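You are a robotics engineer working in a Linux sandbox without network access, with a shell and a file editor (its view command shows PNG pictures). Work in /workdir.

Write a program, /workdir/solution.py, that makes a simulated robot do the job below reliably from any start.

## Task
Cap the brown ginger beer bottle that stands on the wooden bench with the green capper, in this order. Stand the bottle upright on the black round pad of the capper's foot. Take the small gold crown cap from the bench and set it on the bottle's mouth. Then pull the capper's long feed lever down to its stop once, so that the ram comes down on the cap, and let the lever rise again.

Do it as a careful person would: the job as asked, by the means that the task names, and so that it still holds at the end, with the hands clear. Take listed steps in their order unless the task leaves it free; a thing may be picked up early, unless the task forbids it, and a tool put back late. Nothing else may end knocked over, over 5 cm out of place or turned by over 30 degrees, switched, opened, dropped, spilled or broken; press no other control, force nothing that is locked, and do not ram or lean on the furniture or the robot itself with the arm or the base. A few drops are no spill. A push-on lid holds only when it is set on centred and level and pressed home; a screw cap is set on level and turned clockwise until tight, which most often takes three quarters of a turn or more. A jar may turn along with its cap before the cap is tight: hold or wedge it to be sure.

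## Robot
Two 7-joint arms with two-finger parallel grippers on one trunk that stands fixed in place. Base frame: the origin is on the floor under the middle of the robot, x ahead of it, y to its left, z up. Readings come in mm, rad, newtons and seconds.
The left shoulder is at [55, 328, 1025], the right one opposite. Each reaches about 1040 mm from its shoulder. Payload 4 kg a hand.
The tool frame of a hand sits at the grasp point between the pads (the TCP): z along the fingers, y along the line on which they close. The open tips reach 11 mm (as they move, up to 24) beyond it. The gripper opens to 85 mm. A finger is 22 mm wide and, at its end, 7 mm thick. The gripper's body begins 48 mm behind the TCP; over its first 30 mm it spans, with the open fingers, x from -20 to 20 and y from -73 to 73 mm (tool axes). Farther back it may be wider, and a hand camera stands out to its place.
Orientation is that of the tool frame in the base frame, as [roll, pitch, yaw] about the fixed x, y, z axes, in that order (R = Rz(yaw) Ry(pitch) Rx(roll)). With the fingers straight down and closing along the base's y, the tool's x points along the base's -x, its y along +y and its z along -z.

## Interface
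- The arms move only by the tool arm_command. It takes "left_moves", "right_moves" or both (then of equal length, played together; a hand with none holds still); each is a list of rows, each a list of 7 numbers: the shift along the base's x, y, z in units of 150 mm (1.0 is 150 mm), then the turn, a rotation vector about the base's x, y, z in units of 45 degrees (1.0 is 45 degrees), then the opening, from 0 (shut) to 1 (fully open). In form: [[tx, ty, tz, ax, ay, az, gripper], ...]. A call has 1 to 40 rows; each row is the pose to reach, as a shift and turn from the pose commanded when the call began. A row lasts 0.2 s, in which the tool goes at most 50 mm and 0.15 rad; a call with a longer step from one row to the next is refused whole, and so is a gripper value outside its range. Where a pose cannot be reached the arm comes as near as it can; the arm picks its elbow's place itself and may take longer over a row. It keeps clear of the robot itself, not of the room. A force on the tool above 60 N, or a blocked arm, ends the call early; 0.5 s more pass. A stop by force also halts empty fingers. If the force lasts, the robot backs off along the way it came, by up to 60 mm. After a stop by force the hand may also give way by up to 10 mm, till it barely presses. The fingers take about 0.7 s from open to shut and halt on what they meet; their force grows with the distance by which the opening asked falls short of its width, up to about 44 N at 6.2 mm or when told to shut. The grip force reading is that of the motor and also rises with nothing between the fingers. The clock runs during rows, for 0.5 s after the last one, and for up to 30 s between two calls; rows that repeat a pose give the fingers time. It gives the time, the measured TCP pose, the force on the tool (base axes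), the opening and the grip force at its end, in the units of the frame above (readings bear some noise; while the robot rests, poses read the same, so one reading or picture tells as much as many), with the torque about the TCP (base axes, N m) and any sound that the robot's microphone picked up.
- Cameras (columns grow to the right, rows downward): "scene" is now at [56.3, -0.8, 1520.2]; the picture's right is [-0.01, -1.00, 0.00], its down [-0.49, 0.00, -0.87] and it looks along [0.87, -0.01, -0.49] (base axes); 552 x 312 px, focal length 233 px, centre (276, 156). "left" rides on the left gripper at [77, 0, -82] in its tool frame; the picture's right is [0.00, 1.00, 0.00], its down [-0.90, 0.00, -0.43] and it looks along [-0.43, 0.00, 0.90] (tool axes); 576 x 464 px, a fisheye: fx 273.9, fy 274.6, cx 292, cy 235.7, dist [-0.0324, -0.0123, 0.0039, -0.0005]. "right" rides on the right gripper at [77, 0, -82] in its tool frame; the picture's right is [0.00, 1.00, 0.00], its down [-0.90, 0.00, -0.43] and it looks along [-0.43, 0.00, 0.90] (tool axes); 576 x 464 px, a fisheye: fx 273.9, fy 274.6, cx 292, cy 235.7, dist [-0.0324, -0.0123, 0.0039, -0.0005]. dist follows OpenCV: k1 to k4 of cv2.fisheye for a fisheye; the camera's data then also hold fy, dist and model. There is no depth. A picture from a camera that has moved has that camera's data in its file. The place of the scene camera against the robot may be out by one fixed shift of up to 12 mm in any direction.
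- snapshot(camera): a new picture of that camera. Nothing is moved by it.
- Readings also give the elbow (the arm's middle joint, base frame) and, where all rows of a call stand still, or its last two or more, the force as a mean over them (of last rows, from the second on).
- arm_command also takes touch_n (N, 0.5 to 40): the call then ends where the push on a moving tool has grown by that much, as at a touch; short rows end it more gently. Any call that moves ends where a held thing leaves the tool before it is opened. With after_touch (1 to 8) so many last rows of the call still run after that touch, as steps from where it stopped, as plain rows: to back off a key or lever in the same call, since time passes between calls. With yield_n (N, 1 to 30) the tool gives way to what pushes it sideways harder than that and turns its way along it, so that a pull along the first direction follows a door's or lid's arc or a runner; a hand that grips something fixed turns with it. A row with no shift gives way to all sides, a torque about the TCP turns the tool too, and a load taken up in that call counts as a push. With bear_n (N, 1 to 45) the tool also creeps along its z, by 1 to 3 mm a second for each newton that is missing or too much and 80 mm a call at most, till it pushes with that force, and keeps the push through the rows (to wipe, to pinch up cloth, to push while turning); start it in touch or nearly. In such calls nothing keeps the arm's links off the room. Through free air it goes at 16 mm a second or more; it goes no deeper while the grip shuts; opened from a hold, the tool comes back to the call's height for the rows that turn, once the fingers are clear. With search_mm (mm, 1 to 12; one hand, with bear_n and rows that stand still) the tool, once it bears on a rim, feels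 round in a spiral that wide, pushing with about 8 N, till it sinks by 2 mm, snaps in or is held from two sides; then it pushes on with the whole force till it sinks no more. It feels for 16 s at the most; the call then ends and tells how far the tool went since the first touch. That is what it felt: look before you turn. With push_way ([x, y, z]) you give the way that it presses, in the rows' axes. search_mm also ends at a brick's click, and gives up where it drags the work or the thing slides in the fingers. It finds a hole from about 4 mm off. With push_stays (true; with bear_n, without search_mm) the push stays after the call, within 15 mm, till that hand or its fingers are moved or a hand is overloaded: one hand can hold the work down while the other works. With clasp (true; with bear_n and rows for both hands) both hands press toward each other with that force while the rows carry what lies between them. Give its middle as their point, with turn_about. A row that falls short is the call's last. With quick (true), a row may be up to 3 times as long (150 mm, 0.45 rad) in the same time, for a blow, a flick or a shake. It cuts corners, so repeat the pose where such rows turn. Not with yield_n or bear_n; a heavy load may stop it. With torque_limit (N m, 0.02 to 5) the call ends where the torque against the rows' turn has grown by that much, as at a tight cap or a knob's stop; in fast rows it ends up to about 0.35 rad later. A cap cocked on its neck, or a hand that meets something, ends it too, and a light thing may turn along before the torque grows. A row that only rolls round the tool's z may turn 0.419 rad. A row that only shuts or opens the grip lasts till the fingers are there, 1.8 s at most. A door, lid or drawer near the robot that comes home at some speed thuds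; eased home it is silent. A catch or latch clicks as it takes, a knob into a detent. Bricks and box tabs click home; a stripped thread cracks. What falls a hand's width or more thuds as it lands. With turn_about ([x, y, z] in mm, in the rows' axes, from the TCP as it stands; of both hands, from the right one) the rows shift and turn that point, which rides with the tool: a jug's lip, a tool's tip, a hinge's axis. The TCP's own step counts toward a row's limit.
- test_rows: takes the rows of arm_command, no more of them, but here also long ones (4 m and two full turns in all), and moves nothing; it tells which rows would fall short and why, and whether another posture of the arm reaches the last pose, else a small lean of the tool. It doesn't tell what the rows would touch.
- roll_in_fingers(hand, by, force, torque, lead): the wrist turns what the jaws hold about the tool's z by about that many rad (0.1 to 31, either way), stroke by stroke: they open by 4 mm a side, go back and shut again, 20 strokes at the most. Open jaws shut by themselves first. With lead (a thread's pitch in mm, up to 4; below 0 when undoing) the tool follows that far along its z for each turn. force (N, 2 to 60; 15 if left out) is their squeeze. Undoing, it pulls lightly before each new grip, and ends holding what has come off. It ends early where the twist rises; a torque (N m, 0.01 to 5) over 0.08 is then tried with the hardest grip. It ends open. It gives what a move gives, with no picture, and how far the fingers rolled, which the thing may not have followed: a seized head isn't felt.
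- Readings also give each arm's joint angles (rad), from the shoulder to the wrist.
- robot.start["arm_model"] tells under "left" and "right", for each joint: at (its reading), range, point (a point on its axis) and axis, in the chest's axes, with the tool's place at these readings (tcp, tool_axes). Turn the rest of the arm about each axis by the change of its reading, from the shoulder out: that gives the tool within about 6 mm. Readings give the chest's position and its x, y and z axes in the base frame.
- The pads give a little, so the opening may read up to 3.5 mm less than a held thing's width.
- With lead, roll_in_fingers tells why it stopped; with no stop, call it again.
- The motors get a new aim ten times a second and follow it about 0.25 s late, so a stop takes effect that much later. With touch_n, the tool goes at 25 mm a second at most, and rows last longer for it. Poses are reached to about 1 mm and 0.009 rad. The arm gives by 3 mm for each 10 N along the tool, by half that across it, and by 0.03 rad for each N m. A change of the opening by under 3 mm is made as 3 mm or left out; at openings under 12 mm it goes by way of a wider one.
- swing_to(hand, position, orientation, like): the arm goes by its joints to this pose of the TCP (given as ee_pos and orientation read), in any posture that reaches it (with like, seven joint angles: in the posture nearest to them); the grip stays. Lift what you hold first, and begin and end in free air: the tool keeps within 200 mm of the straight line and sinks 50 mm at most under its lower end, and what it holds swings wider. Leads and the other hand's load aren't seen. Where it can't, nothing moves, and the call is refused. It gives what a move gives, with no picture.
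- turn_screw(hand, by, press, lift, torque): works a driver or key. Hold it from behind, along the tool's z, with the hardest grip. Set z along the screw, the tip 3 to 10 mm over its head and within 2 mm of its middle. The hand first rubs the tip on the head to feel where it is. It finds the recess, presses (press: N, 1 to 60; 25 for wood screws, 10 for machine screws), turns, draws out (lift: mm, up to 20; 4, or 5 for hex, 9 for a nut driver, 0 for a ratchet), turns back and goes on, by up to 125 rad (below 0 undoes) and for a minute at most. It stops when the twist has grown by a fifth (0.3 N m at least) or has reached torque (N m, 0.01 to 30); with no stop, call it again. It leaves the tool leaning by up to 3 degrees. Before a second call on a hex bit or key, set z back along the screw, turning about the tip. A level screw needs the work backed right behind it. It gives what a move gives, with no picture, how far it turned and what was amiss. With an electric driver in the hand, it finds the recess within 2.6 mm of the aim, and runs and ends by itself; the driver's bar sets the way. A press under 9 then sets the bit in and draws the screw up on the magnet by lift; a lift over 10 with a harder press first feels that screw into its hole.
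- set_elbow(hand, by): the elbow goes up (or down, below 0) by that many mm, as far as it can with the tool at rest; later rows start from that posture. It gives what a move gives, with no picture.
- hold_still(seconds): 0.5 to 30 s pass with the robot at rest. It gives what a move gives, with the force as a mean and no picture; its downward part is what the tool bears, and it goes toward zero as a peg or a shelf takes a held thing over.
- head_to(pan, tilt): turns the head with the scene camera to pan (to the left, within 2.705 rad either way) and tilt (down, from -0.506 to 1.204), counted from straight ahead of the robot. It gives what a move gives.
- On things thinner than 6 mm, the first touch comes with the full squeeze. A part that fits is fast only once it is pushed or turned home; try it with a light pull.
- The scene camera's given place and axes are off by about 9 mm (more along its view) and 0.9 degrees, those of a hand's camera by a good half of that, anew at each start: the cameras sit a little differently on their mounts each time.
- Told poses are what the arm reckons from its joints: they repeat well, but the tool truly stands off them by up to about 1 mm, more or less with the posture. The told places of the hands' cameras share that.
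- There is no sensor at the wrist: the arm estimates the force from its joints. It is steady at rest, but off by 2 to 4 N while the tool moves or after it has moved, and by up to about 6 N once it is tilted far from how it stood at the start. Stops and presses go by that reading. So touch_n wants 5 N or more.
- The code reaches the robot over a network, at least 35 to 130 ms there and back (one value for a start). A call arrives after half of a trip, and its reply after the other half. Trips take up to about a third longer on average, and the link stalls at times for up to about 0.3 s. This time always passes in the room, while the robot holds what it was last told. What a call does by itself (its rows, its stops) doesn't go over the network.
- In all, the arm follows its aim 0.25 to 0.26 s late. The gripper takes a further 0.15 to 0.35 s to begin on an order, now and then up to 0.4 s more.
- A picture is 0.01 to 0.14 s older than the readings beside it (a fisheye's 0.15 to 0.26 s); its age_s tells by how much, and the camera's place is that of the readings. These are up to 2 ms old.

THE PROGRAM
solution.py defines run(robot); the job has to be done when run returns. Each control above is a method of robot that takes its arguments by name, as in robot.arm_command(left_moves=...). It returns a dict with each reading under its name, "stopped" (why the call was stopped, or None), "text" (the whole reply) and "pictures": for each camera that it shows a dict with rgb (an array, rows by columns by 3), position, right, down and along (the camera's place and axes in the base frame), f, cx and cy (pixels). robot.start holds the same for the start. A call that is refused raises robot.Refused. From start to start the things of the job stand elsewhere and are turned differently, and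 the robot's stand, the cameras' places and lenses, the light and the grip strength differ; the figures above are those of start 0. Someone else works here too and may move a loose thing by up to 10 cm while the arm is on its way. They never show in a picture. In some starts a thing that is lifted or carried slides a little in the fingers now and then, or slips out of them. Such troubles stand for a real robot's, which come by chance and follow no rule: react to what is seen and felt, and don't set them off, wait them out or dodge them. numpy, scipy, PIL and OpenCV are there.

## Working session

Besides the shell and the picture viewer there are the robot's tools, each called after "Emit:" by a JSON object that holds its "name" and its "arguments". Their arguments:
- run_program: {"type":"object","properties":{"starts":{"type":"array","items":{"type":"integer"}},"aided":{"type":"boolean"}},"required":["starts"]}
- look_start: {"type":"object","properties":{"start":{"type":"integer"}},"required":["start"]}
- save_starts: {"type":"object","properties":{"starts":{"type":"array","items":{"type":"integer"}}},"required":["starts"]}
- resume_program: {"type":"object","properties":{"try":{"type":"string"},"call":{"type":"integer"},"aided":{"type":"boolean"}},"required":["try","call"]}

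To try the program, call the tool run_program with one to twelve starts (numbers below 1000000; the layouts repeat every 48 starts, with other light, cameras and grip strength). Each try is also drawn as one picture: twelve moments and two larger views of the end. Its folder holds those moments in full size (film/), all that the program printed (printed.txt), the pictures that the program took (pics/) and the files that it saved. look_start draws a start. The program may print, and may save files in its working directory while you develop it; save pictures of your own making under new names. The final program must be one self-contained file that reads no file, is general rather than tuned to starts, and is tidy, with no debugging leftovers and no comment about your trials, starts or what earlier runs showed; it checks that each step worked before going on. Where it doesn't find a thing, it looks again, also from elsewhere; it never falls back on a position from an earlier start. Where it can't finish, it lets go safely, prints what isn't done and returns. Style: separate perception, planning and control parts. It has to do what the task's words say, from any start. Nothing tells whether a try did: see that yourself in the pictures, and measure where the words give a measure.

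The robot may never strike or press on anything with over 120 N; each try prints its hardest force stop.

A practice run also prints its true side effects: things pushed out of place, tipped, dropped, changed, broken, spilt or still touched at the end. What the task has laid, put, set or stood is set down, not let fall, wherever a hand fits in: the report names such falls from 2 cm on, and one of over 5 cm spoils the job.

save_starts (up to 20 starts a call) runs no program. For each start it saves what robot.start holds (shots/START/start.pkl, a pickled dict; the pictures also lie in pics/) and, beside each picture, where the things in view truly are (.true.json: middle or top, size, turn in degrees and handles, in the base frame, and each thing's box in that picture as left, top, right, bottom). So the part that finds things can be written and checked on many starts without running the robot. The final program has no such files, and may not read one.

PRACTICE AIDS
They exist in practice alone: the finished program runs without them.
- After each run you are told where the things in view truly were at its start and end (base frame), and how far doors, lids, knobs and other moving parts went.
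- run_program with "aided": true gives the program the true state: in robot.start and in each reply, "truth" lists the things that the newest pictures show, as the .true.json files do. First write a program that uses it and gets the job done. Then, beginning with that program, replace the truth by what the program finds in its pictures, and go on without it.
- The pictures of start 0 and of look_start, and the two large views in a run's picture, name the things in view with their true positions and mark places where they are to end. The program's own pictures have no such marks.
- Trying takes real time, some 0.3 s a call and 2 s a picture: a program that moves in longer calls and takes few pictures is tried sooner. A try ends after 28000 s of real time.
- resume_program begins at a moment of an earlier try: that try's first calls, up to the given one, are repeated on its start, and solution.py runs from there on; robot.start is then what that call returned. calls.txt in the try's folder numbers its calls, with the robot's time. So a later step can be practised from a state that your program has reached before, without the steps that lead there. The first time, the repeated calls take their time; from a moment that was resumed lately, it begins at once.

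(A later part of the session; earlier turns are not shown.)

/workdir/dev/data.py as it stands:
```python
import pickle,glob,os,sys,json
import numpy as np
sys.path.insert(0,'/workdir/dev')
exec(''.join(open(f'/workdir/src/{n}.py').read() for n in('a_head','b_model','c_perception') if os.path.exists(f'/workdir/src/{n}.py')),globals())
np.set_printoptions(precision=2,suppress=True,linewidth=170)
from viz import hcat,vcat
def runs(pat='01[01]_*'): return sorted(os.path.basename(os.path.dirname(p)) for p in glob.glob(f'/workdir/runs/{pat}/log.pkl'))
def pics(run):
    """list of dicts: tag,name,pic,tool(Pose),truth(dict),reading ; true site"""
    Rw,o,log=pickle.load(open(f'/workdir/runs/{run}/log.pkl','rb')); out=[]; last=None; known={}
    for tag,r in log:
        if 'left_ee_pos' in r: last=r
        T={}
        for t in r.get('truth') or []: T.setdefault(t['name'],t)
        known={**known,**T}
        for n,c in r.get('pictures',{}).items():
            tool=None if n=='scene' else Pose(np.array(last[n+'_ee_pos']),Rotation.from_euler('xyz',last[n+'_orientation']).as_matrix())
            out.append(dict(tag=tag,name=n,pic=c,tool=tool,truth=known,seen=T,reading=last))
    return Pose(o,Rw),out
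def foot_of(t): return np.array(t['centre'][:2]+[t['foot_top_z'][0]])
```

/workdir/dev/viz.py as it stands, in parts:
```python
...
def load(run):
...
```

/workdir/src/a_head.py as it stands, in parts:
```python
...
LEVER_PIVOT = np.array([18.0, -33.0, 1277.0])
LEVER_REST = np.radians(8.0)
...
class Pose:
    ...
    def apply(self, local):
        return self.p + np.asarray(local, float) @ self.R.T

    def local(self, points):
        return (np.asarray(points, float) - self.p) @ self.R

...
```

Emit:
{"name": "run_program", "arguments": {"starts": [2,8], "aided": true}}

```text
start 2: the program ran to its end; ended at 141 s after 75 calls; force stops 0; side effects: none; picture: runs/012_start2/film.png
truly, at the start (base frame, mm): ginger beer bottle middle [499.0, 272.0, 1011.0], turned -165.0 degrees; bottle capper foot top [651.0, 255.0, 923.0], turned -45.0 degrees; crown cap middle [589.0, 71.0, 908.0], turned -85.0 degrees; left ginger beer bottle's neck top [499.0, 272.0, 1111.0], turned -165.0 degrees; bottle capper lever middle [676.0, 234.0, 1378.0], turned to -0.0 degrees (shut 0.0, open 85.0); jam jar middle [399.0, -344.0, 1209.0], turned -159.0 degrees; jam jar middle [470.0, -274.0, 1209.0], turned -179.0 degrees; jam jar middle [327.0, -421.0, 1209.0], turned -143.0 degrees; jam jar middle [469.0, -424.0, 1209.0], turned -118.0 degrees; jam jar middle [538.0, -351.0, 1209.0], turned -85.0 degrees; fruit press plate middle [332.0, 516.0, 1250.0], slid to 0.0 (shut 0.0, open 172.0); fruit press crank middle [298.0, 482.0, 1312.0], turned to 0.0 degrees (shut 0.0, open 360.0); jam jar middle [396.0, -494.0, 1209.0], turned -113.0 degrees; storage jar middle [471.0, -297.0, 1550.0], turned -139.0 degrees; capper ram middle [651.0, 255.0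, 1232.0], slid to -0.0 (shut 0.0, open 50.0); berry bowl middle [636.0, 523.0, 926.0], turned -135.0 degrees
truly, at the end (base frame, mm): ginger beer bottle middle [650.0, 254.0, 1029.0], turned 165.0 degrees; bottle capper foot top [651.0, 255.0, 923.0], turned -45.0 degrees; crown cap middle [-49497.0, -76650.0, -99997.0], turned -26.0 degrees; bottle capper lever middle [676.0, 234.0, 1378.0], turned to -0.0 degrees (shut 0.0, open 85.0); capper ram middle [651.0, 255.0, 1232.0], slid to 0.0 (shut 0.0, open 50.0); fruit press plate middle [332.0, 516.0, 1250.0], slid to 0.0 (shut 0.0, open 172.0); pickle jar middle [753.0, 425.0, 1549.0], turned -84.0 degrees; pickle jar middle [823.0, 353.0, 1549.0], turned -5.0 degrees; hops jar clip middle [641.0, 480.0, 1591.0], turned to -0.0 degrees (shut 0.0, open 80.0); pickle jar middle [894.0, 278.0, 1549.0], turned -21.0 degrees; storage jar middle [680.0, 515.0, 1562.0], turned -47.0 degrees; hops jar lid middle [680.0, 515.0, 1634.0], turned to -0.0 degrees (shut 0.0, open 125.0); berry bowl middle [636.0, 523.0, 926.0], turned -135.0 degrees; strawberry middle [655.0, 502.0, 924.0], turned -45.0 degrees; can crusher lever middle [888.0, -34.0, 1346.0], turned to -0.0 degrees (shut 0.0, open 85.0); strawberry middle [654.0, 540.0, 926.0], turned 45.0 degrees
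truly, parts that move: bottle capper lever turns from 0 (shut) to 85 (open) degrees: -0 at the start, -0 to 55 on the way, -0 at the end; fruit press plate slides from 0 (shut) to 172 (open) mm: 0 at the start, 0 to 0 on the way, 0 at the end; fruit press crank turns from 0 (shut) to 360 (open) degrees: 0 at the start, 0 to 0 on the way, 0 at the end; capper ram slides from 0 (shut) to 50 (open) mm: -0 at the start, -0 to 32.3 on the way, 0 at the end; can crusher ram slides from 0 (shut) to 115 (open) mm: -0 at the start, -0 to -0 on the way, -0 at the end; can crusher lever turns from 0 (shut) to 85 (open) degrees: -0 at the start, -0 to -0 on the way, -0 at the end; hops jar clip turns from 0 (shut) to 80 (open) degrees: -0 at the start, -0 to -0 on the way, -0 at the end; hops jar lid turns from 0 (shut) to 125 (open) degrees: -0 at the start, -0 to -0 on the way, -0 at the end
Sr47 Br44 [15]w59.2 SLID bottle [-11.    1.6   6.9] tilt 0 [30]stood [0.8 0.1] [-1.4  0. ] Cr27! Cr27 Cr27 [41]w34.0 SLID cap [ 28.4  -0.3 -14.5] tilt 0 SLID cap [-29.1  -0.1  15.4] tilt 0 [56]capped (array([  0.,   2., 104.]), 0) Lr39 MOVED[69] cap [   0.    1. 1133.] -> [-89840. -18920. -99997.] tilt 0 hand 288 t=140.7

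start 8: the program ran to its end; ended at 188 s after 94 calls; force stops 0; side effects: none; picture: runs/012_start8/film.png
truly, at the start (base frame, mm): ginger beer bottle middle [440.0, 355.0, 1011.0], turned -30.0 degrees; bottle capper foot top [686.0, 290.0, 923.0], turned -45.0 degrees; crown cap middle [808.0, 80.0, 908.0], turned 99.0 degrees; left ginger beer bottle's neck top [440.0, 355.0, 1111.0], turned -30.0 degrees; bottle capper lever middle [712.0, 270.0, 1378.0], turned to -0.0 degrees (shut 0.0, open 85.0); jam jar middle [434.0, -309.0, 1209.0], turned -159.0 degrees; jam jar middle [362.0, -385.0, 1209.0], turned -143.0 degrees; jam jar middle [505.0, -239.0, 1209.0], turned -179.0 degrees; jam jar middle [504.0, -389.0, 1209.0], turned -118.0 degrees; jam jar middle [431.0, -458.0, 1209.0], turned -113.0 degrees; jam jar middle [286.0, -457.0, 1209.0], turned -179.0 degrees; jam jar middle [574.0, -316.0, 1209.0], turned -85.0 degrees; fruit press plate middle [368.0, 552.0, 1250.0], slid to 0.0 (shut 0.0, open 172.0); fruit press crank middle [334.0, 517.0, 1312.0], turned to 0.0 degrees (shut 0.0, open 360.0); jam jar middle [359.0, -531.0, 1209.0], turned -131.0 degrees; storage jar middle [506.0, -261.0, 1550.0], turned -139.0 degrees
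truly, at the end (base frame, mm): ginger beer bottle middle [685.0, 289.0, 1029.0], turned -45.0 degrees; bottle capper foot top [686.0, 290.0, 923.0], turned -45.0 degrees; crown cap middle [-49462.0, -76615.0, -99996.0], turned 132.0 degrees; left ginger beer bottle's neck top [685.0, 289.0, 1129.0], turned -45.0 degrees; bottle capper lever middle [712.0, 270.0, 1378.0], turned to -0.0 degrees (shut 0.0, open 85.0); jam jar middle [434.0, -309.0, 1209.0], turned -159.0 degrees; jam jar middle [362.0, -385.0, 1209.0], turned -143.0 degrees; jam jar middle [505.0, -239.0, 1209.0], turned -179.0 degrees; jam jar middle [504.0, -389.0, 1209.0], turned -118.0 degrees; pickle jar middle [788.0, 460.0, 1549.0], turned -84.0 degrees; jam jar middle [431.0, -458.0, 1209.0], turned -113.0 degrees; jam jar middle [286.0, -457.0, 1209.0], turned -179.0 degrees; jam jar middle [574.0, -316.0, 1209.0], turned -85.0 degrees; pickle jar middle [859.0, 388.0, 1549.0], turned -5.0 degrees; capper ram middle [686.0, 290.0, 1232.0], slid to 0.0 (shut 0.0, open 50.0); jam jar middle [359.0, -531.0, 1209.0], turned -131.0 degrees
truly, parts that move: bottle capper lever turns from 0 (shut) to 85 (open) degrees: -0 at the start, -0 to 54.9 on the way, -0 at the end; fruit press plate slides from 0 (shut) to 172 (open) mm: 0 at the start, 0 to 0 on the way, 0 at the end; fruit press crank turns from 0 (shut) to 360 (open) degrees: 0 at the start, 0 to 0 on the way, 0 at the end; capper ram slides from 0 (shut) to 50 (open) mm: -0 at the start, -0 to 32.3 on the way, 0 at the end; can crusher lever turns from 0 (shut) to 85 (open) degrees: -0 at the start, -0 to -0 on the way, -0 at the end; can crusher ram slides from 0 (shut) to 115 (open) mm: -0 at the start, -0 to -0 on the way, -0 at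 the end
Sl41 Bl46 [18]w59.5 SLID bottle [-2.7 -0.   1.4] tilt 0 SLID bottle [-7.1  0.   2.7] tilt 0 [33]stood [ 0.1 -0.9] [-1.4  0. ] Cl27 [39]w32.5 SLID cap [ 27.4   1.5 -17. ] tilt 0 SLID cap [-29.4  -0.2  16.8] tilt 0 [54]capped (array([  1.,   1., 104.]), 0) Ll53 MOVED[65] cap [   0.    0. 1133.] -> [-89840. -18920. -99996.] tilt 0 hand 653 STOP[70] stopped in row 3 (left hand): the held thing left the tool; the commanded pose is now the measured one 
[73] Could not pull the lever yet: stopped in row 3 (left hand): the held thing left the tool; the commanded pose is now the measured one 
 Ll50 t=187.9
```

```bash
cd /workdir/dev; export OMP_NUM_THREADS=1; cat > lg.py <<'E'
"""lg.py run from to: calls with tool pose (site), force, width"""
from data import *
run=sys.argv[1]; Rw,o,log=pickle.load(open(f'/workdir/runs/{run}/log.pkl','rb')); S=Pose(o,Rw); h='left'; last=None
for i,(tag,r) in enumerate(log):
    kw=r.get('kw',{}); h='left' if 'left_moves' in kw else 'right' if 'right_moves' in kw else h
    if 'left_ee_pos' in r: last=r
    if not int(sys.argv[2])<=i<=int(sys.argv[3]): continue
    P=Pose(np.array(last[h+'_ee_pos']),Rotation.from_euler('xyz',last[h+'_orientation']).as_matrix()); p=S.local(P.p); s=f"{i} {tag[:34]:34s}"
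    if 'left_ee_pos' in r:
        s+=f"{h[0]} t{r['time_s']} p{p.round(1)} F{(S.R.T@r[h+'_wrist_force']).round()} w{r[h+'_gripper_width']} n{len(kw.get(h+'_moves',[]))}"
        if 'lever' in tag: g=S.local(P.apply([0,0,4]))-LEVER_PIVOT; s+=f" a{np.degrees(np.arctan2(-g[0],g[2])-LEVER_REST):.1f} r{np.hypot(g[0],g[2]):.0f}"
        if r['stopped']: s+=' STOP '+r['stopped'].split(':')[1][:32]
    for t in r.get('truth') or []:
        if t['name'] in('ginger beer bottle','crown cap') and 'snap' in tag and t['centre'][2]>0: s+=f" {t['name'][-3:]}{S.local(t['centre']).round()}t{t['tilt']}"+(f" in{P.local(t['centre']).round()}" if np.linalg.norm(P.local(t['centre']))<50 else '')
        if t['name']=='bottle capper lever' and 'lever' in tag: s+=f" L{t['now']}"
    print(s)
E
python lg.py 012_start8 19 94 | grep -v "follow<"
```

```text
19 arm_command:take<take             l t48.9 p[-130.9  218.7  991.5] F[1. 0. 1.] w85.3 n8
20 arm_command:take<take             l t50.8 p[-131.   218.7  991.5] F[1. 0. 2.] w59.5 n1
21 arm_command:carry<stand_bottle    l t52.3 p[-131.   218.8 1023.2] F[ 0.  0. -6.] w59.5 n5
22 snapshot:carry<stand_bottle        tle[-128.  220. 1043.]t0 in[19. -0. -6.] cap[ -62. -235.  908.]t0
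23 arm_command:carry<stand_bottle    l t56.6 p[ -79.4   -1.2 1022.8] F[ 3.  0. -4.] w59.5 n18
24 snapshot:carry<stand_bottle        tle[ -76.   -1. 1043.]t0 in[20. -1. -6.] cap[ -62. -235.  908.]t0
25 arm_command:carry<stand_bottle    l t59.2 p[  -5.    -0.6 1023.3] F[-0.  2. -6.] w59.5 n10
26 snapshot:carry<stand_bottle        tle[  -1.    0. 1043.]t0 in[19. -1. -6.] cap[ -62. -235.  908.]t0
27 arm_command:lower<stand_bottle    l t60.5 p[  -4.2   -0.7 1019.9] F[-1.  2. -6.] w59.5 n3
28 arm_command:lower<stand_bottle    l t62.8 p[  -4.3   -1.1 1009.1] F[ 0.  1. -4.] w59.5 n11 STOP  the force on the tool changed b
29 arm_command:stand_bottle<stand_botl t64.0 p[  -4.3   -1.1 1009.3] F[ 0.  1. -2.] w84.8 n1
30 arm_command:stand_bottle<stand_botl t65.9 p[ -69.5   -0.1 1017.3] F[ 3. -1.  0.] w84.8 n7
31 snapshot:stand_bottle<stand_bottle tle[  -1.    0. 1029.]t0 cap[ -62. -235.  908.]t0
32 arm_command:stand_bottle<stand_botl t68.3 p[ -90.2   -0.4 1119.8] F[ 1. -0. -1.] w84.8 n9
33 snapshot:stand_bottle<stand_bottle tle[  -1.    0. 1029.]t0 cap[ -62. -235.  908.]t0
34 snapshot:set_cap<set_cap           tle[  -1.    0. 1029.]t0 cap[ -62. -235.  908.]t0
35 arm_command:arrive<arrive         l t71.1 p[ -90.1   -0.3 1119.7] F[ 1. -0. -1.] w44.5 n1
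37 snapshot:come_to<fetch             tle[  -1.    0. 1029.]t0 cap[ -62. -235.  908.]t0
38 arm_command:come_to<fetch         l t76.5 p[ -74.7 -228.7  939.5] F[ 2. -0.  1.] w44.5 n7
39 snapshot:come_to<fetch             tle[  -1.    0. 1029.]t0 cap[ -62. -235.  908.]t0 in[-21.  -1.  27.]
40 arm_command:take<take             l t77.9 p[ -75.7 -228.3  933.9] F[ 1. -1.  0.] w44.5 n3
41 arm_command:take<take             l t80.0 p[ -75.8 -228.5  924.7] F[ 1. -1.  4.] w44.5 n8
42 arm_command:take<take             l t81.2 p[ -75.7 -228.6  924.7] F[ 1. -0.  2.] w44.5 n3
43 arm_command:take<take             l t82.8 p[ -74.8 -228.3  925.5] F[ 1. -0.  4.] w32.5 n1
44 arm_command:carry<set_cap         l t84.5 p[ -75.4 -228.   959.4] F[ 0.  0. -0.] w32.5 n6
45 snapshot:carry<set_cap             tle[  -1.    0. 1029.]t0 cap[ -62. -235.  942.]t0 in[-8. -1. 21.]
46 arm_command:carry<set_cap         l t90.4 p[ -90.7   -0.8 1092.9] F[0. 1. 2.] w32.5 n26
47 snapshot:carry<set_cap             tle[  -1.    0. 1029.]t0 cap[ -71.   -1. 1080.]t15 in[-8. -0. 22.]
48 arm_command:carry<set_cap         l t92.4 p[ -69.4   -0.1 1154.3] F[1. 2. 0.] w32.5 n7
49 snapshot:carry<set_cap             tle[  -1.    0. 1029.]t0 cap[ -50.    1. 1142.]t16 in[-8. -1. 21.]
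50 arm_command:set_cap<set_cap       l t96.5 p[ -15.4   -1.1 1153.1] F[ 1. -0.  0.] w32.5 n17
51 arm_command:set_cap<set_cap       l t98.0 p[ -15.3   -0.4 1150.2] F[ 0. -0.  1.] w32.5 n6 STOP  the force on the tool changed b
52 arm_command:set_cap<set_cap       l t99.1 p[ -14.4   -1.  1150. ] F[-0.  0.  0.] w43.9 n1
53 arm_command:set_cap<set_cap       l t101.7 p[-103.    -1.2 1148.8] F[2. 1. 2.] w43.9 n10
54 snapshot:set_cap<set_cap           tle[  -1.    0. 1029.]t0 cap[   0.    0. 1133.]t0
55 arm_command:arrive<arrive         l t103.8 p[-103.    -1.2 1148.7] F[2. 1. 2.] w60.1 n1
58 arm_command:pull_lever            l t113.0 p[ -10.5  -31.3 1441.7] F[ 2. -0.  1.] w60.1 n10 a0.7 r166 L-0.0
59 arm_command:pull_lever            l t114.5 p[ -10.5  -31.2 1441.9] F[ 3. -1.  1.] w23.7 n1 a0.7 r166 L-0.0
60 arm_command:pull_lever            l t118.5 p[-117.5  -31.1 1377.4] F[ 6. -0.  4.] w23.7 n17 a44.3 r167 L43.6
61 arm_command:pull_lever            l t119.8 p[-124.2  -31.  1367.7] F[6. 0. 5.] w23.7 n4 a48.3 r167 L47.6
62 arm_command:pull_lever            l t121.0 p[-127.1  -30.9 1362.8] F[ 7. -1.  4.] w23.7 n3 a50.3 r167 L49.5
63 arm_command:pull_lever            l t122.1 p[-130.  -31. 1358.] F[ 7. -2.  4.] w23.7 n3 a52.2 r167 L51.4
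64 arm_command:pull_lever            l t123.3 p[-131.7  -30.9 1354.7] F[10. -4.  6.] w23.7 n3 a53.5 r167 L52.6
65 arm_command:pull_lever            l t124.5 p[-134.4  -30.5 1349.6] F[ 7. -3.  7.] w23.7 n3 a55.4 r168 L54.4
66 arm_command:pull_lever            l t125.6 p[-134.6  -30.7 1349. ] F[11. -6. 14.] w23.9 n3 a55.6 r168 L54.6
67 arm_command:pull_lever            l t126.8 p[-135.3  -29.9 1347.4] F[14. -8. 19.] w24.4 n3 a56.2 r168 L54.7
68 arm_command:pull_lever            l t128.0 p[-137.2  -27.8 1343.8] F[14. -4. 22.] w24.7 n3 a57.6 r168 L54.7
69 arm_command:pull_lever            l t129.1 p[-138.8  -26.1 1340.2] F[13. -1. 24.] w25.2 n3 a58.9 r168 L54.8
70 arm_command:pull_lever            l t130.4 p[-147.1  -32.5 1317.4] F[ 2. -3.  2.] w0.0 n3 a67.2 r169 STOP  the held thing left the tool; t L-0.0
71 arm_command:pull_lever            l t136.2 p[ -29.4  -47.8 1439.5] F[-19. -12.  -2.] w0.0 n26 a7.3 r167 L-0.0
72 arm_command:pull_lever            l t139.4 p[ -32.5  -50.2 1438.7] F[-3. -1.  0.] w64.5 n1 a8.4 r168 L-0.0
73 arm_command:pull_lever            l t141.7 p[ -81.7    9.1 1460. ] F[ 1. -0.  1.] w60.3 n6 a19.9 r206 L-0.0
81 arm_command:pull_lever            l t164.4 p[  -5.9  -29.9 1441.6] F[-0.  2.  0.] w60.3 n10 a0.3 r165 L-0.0
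82 arm_command:pull_lever            l t166.0 p[  -6.1  -29.8 1441.6] F[-0.  2. -0.] w23.7 n1 a0.3 r165 L-0.0
83 arm_command:pull_lever            l t169.9 p[-115.   -29.8 1378.5] F[ 2. -3.  2.] w23.7 n17 a44.7 r166 L44.4
84 arm_command:pull_lever            l t171.3 p[-121.4  -29.6 1369.7] F[ 3. -1.  2.] w23.7 n4 a48.4 r166 L48.1
85 arm_command:pull_lever            l t172.5 p[-124.6  -29.7 1364.8] F[ 4. -3.  3.] w23.7 n3 a50.4 r166 L50.2
86 arm_command:pull_lever            l t173.6 p[-127.6  -29.6 1359.7] F[ 3. -2.  4.] w23.7 n3 a52.4 r166 L52.2
87 arm_command:pull_lever            l t174.8 p[-130.7  -29.6 1354.2] F[ 3. -1.  4.] w23.7 n3 a54.5 r166 L54.4
88 arm_command:pull_lever            l t175.9 p[-130.7  -29.6 1353.4] F[ 5. -4. 11.] w23.9 n3 a54.8 r166 L54.6
89 arm_command:pull_lever            l t177.1 p[-130.5  -29.7 1352.9] F[ 8. -5. 18.] w24.7 n3 a54.9 r165 L54.7
90 arm_command:pull_lever            l t178.2 p[-130.4  -29.8 1352.4] F[10. -8. 24.] w25.5 n3 a55.0 r165 L54.8
91 arm_command:pull_lever            l t179.4 p[-130.4  -30.  1352. ] F[11. -7. 32.] w26.5 n3 a55.1 r165 L54.9
92 arm_command:pull_lever            l t184.8 p[  -6.8  -29.3 1441.5] F[ 1.  0. -1.] w23.7 n24 a0.6 r165 L0.2
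93 arm_command:pull_lever            l t186.1 p[  -6.9  -29.2 1441.6] F[-0. -1. -2.] w60.1 n1 a0.6 r165 L-0.0
94 arm_command:pull_lever            l t187.9 p[ -10.4   50.3 1470.5] F[-1.  1. -3.] w60.1 n6 a0.4 r194 L-0.0
```

```bash
cd /workdir; ls; wc -l src/*.py dev/*.py; cat dev/mk.sh
```

```text
dev
k0.py
mont.py
pics
runs
shots
solution.py
src
src_v1
start0
tab.py
tab2.py
   119 src/a_head.py
   187 src/b_model.py
   411 src/c_perception.py
   576 src/d_plan.py
    85 src/e_control.py
   344 src/f_job.py
    27 dev/chain.py
    20 dev/data.py
    26 dev/diag.py
    18 dev/e1.py
    25 dev/e2.py
    21 dev/e3.py
    18 dev/e4.py
    27 dev/e5.py
    56 dev/e6.py
     8 dev/ed.py
    52 dev/fake.py
    23 dev/feas.py
    22 dev/kin.py
    16 dev/lg.py
    13 dev/prep.py
     9 dev/sheet.py
    57 dev/spy.py
    28 dev/t_cal.py
    14 dev/t_cap.py
    35 dev/t_close.py
    26 dev/t_furn.py
    35 dev/t_geo.py
    39 dev/t_geo2.py
    26 dev/t_prof.py
    13 dev/t_riv.py
    22 dev/t_search.py
     7 dev/t_site.py
    14 dev/t_spot.py
    70 dev/viz.py
    45 dev/xlib.py
    68 dev/xlib2.py
  2602 total
#!/bin/bash
# mk.sh [extra dev files...]
cd /workdir; cat src/*.py > solution.py; for f in "$@"; do cat dev/$f.py >> solution.py; done; python -c "import ast;ast.parse(open('solution.py').read())"
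```

```bash
cd /workdir; cat src/a_head.py src/b_model.py
```

```text
"""Cap a bottle with the bench capper: bottle on the pad, cap on the bottle, pull the lever.

Parts: geometry, models (robot and workshop), perception, planning, control, the job.
Lengths are in mm. The "site" frame hangs on the capper: its origin is on the floor under
the pad, x points to the capper's column, y to the left and z up.
"""
import itertools
from contextlib import contextmanager, suppress
from dataclasses import dataclass
from functools import cached_property

import cv2
import numpy as np
from scipy import ndimage
from scipy.spatial.transform import Rotation

HANDS = ("left", "right")
UP = np.array([0.0, 0.0, 1.0])

BENCH_Z = 905.0
FOOT_Z = 921.0
PAD_Z = 923.0
BOTTLE_HEIGHT = 212.0
BOTTLE_RADIUS = 30.0
CAP_RADIUS = 16.0
CAP_HEIGHT = 6.8
CAP_DEPTH = 6.0
LEVER_PIVOT = np.array([18.0, -33.0, 1277.0])
LEVER_REST = np.radians(8.0)
LEVER_STOP = np.radians(54.5)
LEVER_STROKE = np.radians(62.0)
LEVER_GRIP = 165.0
FULL_OPENING = 85.0


class Setback(Exception):
    """A step did not work; it may be tried again."""


def other_hand(hand):
    return HANDS[1 - HANDS.index(hand)]


# ======================================================================== geometry

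def turn(rotvec):
    return Rotation.from_rotvec(rotvec).as_matrix()


def rotvec(matrix):
    return Rotation.from_matrix(matrix).as_rotvec()


def unit(v):
    v = np.asarray(v, float)
    return v / np.linalg.norm(v, axis=-1, keepdims=True)


def heading(azimuth):
    return np.array([np.cos(azimuth), np.sin(azimuth), 0.0])


def attitude(azimuth, pitch):
    """Tool axes with the fingers dipping by pitch, closing level, the camera on top."""
    along = np.cos(pitch) * heading(azimuth) - np.sin(pitch) * UP
    top = np.sin(pitch) * heading(azimuth) + np.cos(pitch) * UP
    return np.column_stack([top, np.cross(along, top), along])


@dataclass
class Pose:
    p: np.ndarray
    R: np.ndarray

    def shifted(self, by):
        return Pose(self.p + by, self.R)

    def apply(self, local):
        return self.p + np.asarray(local, float) @ self.R.T

    def local(self, points):
        return (np.asarray(points, float) - self.p) @ self.R

    def carry(self, pose):
        """A pose given in this frame, in the frame that holds this one."""
        return Pose(self.apply(pose.p), self.R @ pose.R)

    def inverse(self):
        return Pose(-self.p @ self.R, self.R.T)

    def toward(self, other, part):
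        return Pose(self.p + part * (other.p - self.p),
                    turn(part * rotvec(other.R @ self.R.T)) @ self.R)

    def gap(self, other):
        return np.linalg.norm(other.p - self.p), np.linalg.norm(rotvec(other.R @ self.R.T))


def facing(tool):
    """Level axes whose x points the way that a hand with level jaws is heading."""
    x, y, _ = np.cross(UP, tool.R[:, 1])
    return turn([0, 0, np.arctan2(y, x)])


def placed(local, point, R):
    """The tool pose with axes R that puts a point of the tool frame on the given point."""
    return Pose(np.asarray(point, float) - R @ np.asarray(local, float), R)


def interpolate(poses, step, turn_step):
    """The poses after the first, with more in between so that no step is longer than given."""
    out = []
    for a, b in zip(poses, poses[1:]):
        length, angle = a.gap(b)
        n = max(1, int(np.ceil(max(length / step, angle / turn_step))))
        out += [a.toward(b, k / n) for k in range(1, n + 1)]
    return out


# ======================================================================== models

def block(x, y, z, rim=0.0):
    """An obstacle: middle, half sizes, and the width of a rounded rim about its upright sides."""
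    return [np.mean(x), np.mean(y), np.mean(z), np.ptp(x) / 2, np.ptp(y) / 2, np.ptp(z) / 2, rim]


def post(x, y, radius, z):
    return block((x, x), (y, y), z, radius)


# The fixed furniture of the workshop, in the site frame.
WORKSHOP = {
    "bench": [block((-282, 345), (-505, 1800), (0, BENCH_Z))],
    "walls": [block((338, 600), (-900, 2000), (0, 2600)), block((-2000, 600), (-800, -498), (0, 2600)),
              block((115, 345), (-310, 1400), (1474, 1900)), block((200, 345), (-270, -230), (1360, 1480))],
    "rack": [block((-464, -416), (-500, -178), (0, 1820)), block((-1600, -420), (-500, -182), (0, 1162)),
             block((-1600, -420), (-500, -206), (1160, 1262)), block((-1600, -420), (-500, -182), (1456, 1820))],
    "fruit press": [block((-52, -28), (293, 527), (905, 1293)), post(-40, 410, 90, (980, 1262)),
                    block((-160, -40), (398, 422), (960, 1020)), post(-40, 410, 12, (1290, 1445)),
                    block((-130, 10), (365, 455), (1285, 1360))],
    "can crusher": [block((-48, 48), (-392, -288), (905, 1285)), post(-40, -340, 45, (905, 1285)),
                    block((-84, 48), (-390, -290), (1040, 1285)), block((-66, -5), (-390, -325), (1280, 1450))],
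    "plates": [block((-146, 20), (-368, -315), (905, 921), 30), block((-112, 32), (285, 325), (905, 915)),
               block((-112, 32), (495, 535), (905, 915))],
    "stock": [post(179, 200, 73, (905, 955)), block((180, 280), (-350, -175), (905, 1035)),
              post(106, 800, 112, (905, 1095)), block((-10, 340), (930, 1800), (905, 1120))],
    "foot": [block((x, x + 30), (0.1 * x - 14.5, 14.5 - 0.1 * x), (905, FOOT_Z), 30.6) for x in range(-104, 75, 30)],
    "column": [block((46, 104), (-12, 12), (905, 1320))],
    "head": [block((-22, 94), (-22, 22), (1243, 1308)), post(0, 0, 9, (1185, 1367)),
             block((6, 30), (-42, -20), (1265, 1290))],
    "bell": [post(0, 0, 18, (1162, 1190))],
    "lever": [block((-2, 22), (-39, -27), (1277, 1395)), block((-22, 14), (-45, -21), (1390, 1478))],
}

# Spheres (x, y, z, radius) that cover the hand behind its fingers, in the tool frame.
PALM = np.array(
    [(0, 0, -76, 29), (0, 0, -118, 41), (0, 0, -152, 41), (0, 0, -190, 41), (0, 0, -228, 41),
     (0, 0, -268, 50), (76, 0, -101, 22), (50, 0, -118, 12), (65, 0, -150, 22)]
    + [(x, side * y, z, r) for side in (-1, 1) for x, y, z, r in
       [(0, 24, -70, 23), (0, 54, -68, 20), (-43, 6, -95, 15), (-43, 6, -114, 15), (65, 27, -150, 22)]], float)
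UPPER_ARM = np.array([(0.0, 75), (0.18, 62), (0.35, 52), (0.5, 52), (0.67, 56), (0.84, 66), (1.0, 72)])
FOREARM = np.array([(0.2, 60), (0.4, 48), (0.6, 43), (0.8, 50), (1.0, 59)])
ARM_SPHERES = len(UPPER_ARM) + len(FOREARM)
FINGERTIP_SPHERES = 6


def finger_reach(opening):
    """How far the fingertips stand beyond the TCP; they swing forward as they close."""
    return np.sqrt(57.15 ** 2 - (opening / 2 - 5.1) ** 2) - 32.2


def hand_spheres(opening):
    tip, y = finger_reach(opening), opening / 2
    knuckles = [(0, y + 12, tip - 43, 16), (0, 0.5 * y + 32, tip - 64, 19), (0, 0.6 * y + 6, tip - 58, 20)]
    tips = [(-5, y + 4, tip - 6, 7.5), (5, y + 4, tip - 6, 7.5), (0, y + 5, tip - 22, 11)]
    both = [(x, side * y, z, r) for part in (knuckles, tips) for x, y, z, r in part for side in (-1, 1)]
    return np.vstack([PALM, both])


class Arm:
    """Kinematics of one arm, for many postures at once."""

    def __init__(self, model, chest):
        self.at = np.array(model["at"])
        self.points = chest.apply(model["point"])
        self.axes = unit(model["axis"]) @ chest.R.T
        self.tcp = chest.apply(model["tcp"])
        self.tool = chest.R @ Rotation.from_matrix(np.array(model["tool_axes"]).T).as_matrix()
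        self.low, self.high = np.array(model["range"]).T
        self.cross = np.array([np.cross(np.eye(3), a) for a in self.axes])

    def forward(self, q):
        """TCP, tool axes, joint points and joint axes for postures q (n by 7)."""
        q = np.atleast_2d(q) - self.at
        R, t = np.broadcast_to(np.eye(3), (len(q), 3, 3)), np.zeros((len(q), 3))
        points, axes = [], []
        for i, K in enumerate(self.cross):
            points.append(R @ self.points[i] + t)
            axes.append(R @ self.axes[i])
            angle = q[:, i, None, None]
            R = R @ (np.eye(3) + np.sin(angle) * K + (1 - np.cos(angle)) * (K @ K))
            t = points[-1] - R @ self.points[i]
        return R @ self.tcp + t, R @ self.tool, np.stack(points, 1), np.stack(axes, 1)

    def pose(self, q):
        p, R, _, _ = self.forward(q)
        return Pose(p[0], R[0])

    def solve(self, q, p, R, rounds):
        """Least joint motion from q to the poses, as the arm's own controller takes it."""
        q = np.array(q, float)
        for k in range(rounds + 1):
            tcp, tool, points, axes = self.forward(q)
            error = np.hstack([(p - tcp) / 300, rotvec(R @ tool.transpose(0, 2, 1))])
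            if k == rounds:
                return q, np.abs(error).max(1) < 0.003
            Jt = np.concatenate([np.cross(axes, tcp[:, None] - points) / 300, axes], 2)
            step = (Jt @ np.linalg.solve(Jt.transpose(0, 2, 1) @ Jt + 2e-4 * np.eye(6), error[..., None]))[..., 0]
            q += step * np.minimum(1, 0.5 / (np.abs(step).max(1, keepdims=True) + 1e-9))

    def track(self, q, poses):
        """The postures that the arm takes on from q as its tool goes through the poses."""
        postures = [np.array(q, float)]
        for pose in poses:
            postures.append(self.solve(postures[-1][None], pose.p[None], pose.R[None], 3)[0][0])
        return np.array(postures)

    def ease(self, q):
        """How far (rad) the joints are from their limits and the elbow from being stretched."""
        return np.minimum(np.minimum(q - self.low, self.high - q).min(-1), q[..., 3] - 0.3)

    def spheres(self, q, opening):
        """Middles (n, m, 3) and radii (m) of the spheres that cover the arm and its hand."""
        tcp, tool, points, _ = self.forward(q)
        shoulder, elbow, wrist = points[:, 1, None], points[:, 3, None], points[:, 5, None]
        hand = hand_spheres(opening)
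        middles = np.concatenate([shoulder + UPPER_ARM[:, :1] * (elbow - shoulder),
                                  elbow + FOREARM[:, :1] * (wrist - elbow),
                                  tcp[:, None] + hand[:, :3] @ tool.transpose(0, 2, 1)], 1)
        return middles, np.concatenate([UPPER_ARM[:, 1], FOREARM[:, 1], hand[:, 3]])


def distance_to(points, obstacles):
    """Signed distance from points (..., 3) to the nearest of the obstacles."""
    x, y, z = (np.ascontiguousarray(points[..., k], np.float32) for k in range(3))
    nearest = np.full(x.shape, 1e4, np.float32)
    for cx, cy, cz, hx, hy, hz, radius in np.array(obstacles, np.float32).reshape(-1, 7):
        dx, dy, dz = np.abs(x - cx) - hx, np.abs(y - cy) - hy, np.abs(z - cz) - hz
        level = np.sqrt(np.maximum(dx, 0) ** 2 + np.maximum(dy, 0) ** 2) + np.minimum(np.maximum(dx, dy), 0) - radius
        d = np.sqrt(np.maximum(level, 0) ** 2 + np.maximum(dz, 0) ** 2) + np.minimum(np.maximum(level, dz), 0)
        np.minimum(nearest, d, out=nearest)
    return nearest


def bottle_blocks(foot):
    x, y, z = foot
    return [post(x, y, BOTTLE_RADIUS, (z, z + 135)), post(x, y, 24, (z + 135, z + 160)),
            post(x, y, 16, (z + 160, z + BOTTLE_HEIGHT + 2))]


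def apart(a, a_radii, b, b_radii):
    """For each set of spheres in a, the least gap to the spheres b."""
    square = (a * a).sum(2)[:, :, None] + (b * b).sum(2)[:, None] - 2 * a @ b.transpose(0, 2, 1)
    return (np.sqrt(np.maximum(square, 0)) - a_radii[:, None] - b_radii).min((1, 2))


class Space:
    """The room that one arm has among obstacles (site frame), the other arm and its own body.

    The hand has to work close to the `near` and `met` obstacles, and counts as clear of them
    with less room to spare; its fingertips may touch the `met` ones. `doubt` is how far the
    site may be off.
    """

    NEAR_ALLOWANCE = 20.0
    ROBOT_MARGIN = 15.0

    def __init__(self, arm, site, far, near, met, other_arm, opening, doubt):
        self.arm, self.site, self.far, self.near, self.met = arm, site, far, near, met
        self.other_arm, self.opening, self.doubt = other_arm, opening, doubt
        x, y, z = arm.points[0]
        self.stand = [post(x, y, 52, (700, z + 150))]
        self.trunk = [block((-90, 190), (-475, 475), (0, 745)), post(x, -y, 52, (700, z + 150)),
                      post(-40, 0, 28, (700, 1500)), post(5, 0, 80, (1460, 1580))]

    def clearance(self, q):
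        q = np.atleast_2d(q)
        return np.concatenate([self._clearance(q[k:k + 1500]) for k in range(0, len(q), 1500)] or [[]])

    def _clearance(self, q):
        middles, radii = self.arm.spheres(q, self.opening)
        local = self.site.local(middles)
        room = (distance_to(local, self.far) - radii).min(1)
        if self.near or self.met:
            gap = (distance_to(local, self.near + self.met) - radii)[:, :-FINGERTIP_SPHERES]
            gap[:, ARM_SPHERES:] += self.NEAR_ALLOWANCE
            tips = distance_to(local[:, -FINGERTIP_SPHERES:], self.near) - radii[-FINGERTIP_SPHERES:]
            room = np.min([room, gap.min(1), 2 * tips.min(1) + 8], 0)
        outer = slice(ARM_SPHERES - 2, None)
        own = [(distance_to(middles[:, 2:], self.trunk) - radii[2:]).min(1),
               (distance_to(middles[:, outer], self.stand) - radii[outer]).min(1),
               apart(middles[:, outer], radii[outer], middles[:, :3], radii[:3]),
               apart(middles, radii, *self.other_arm)]
        return np.minimum(room - self.doubt, np.min(own, 0) - self.ROBOT_MARGIN)
```

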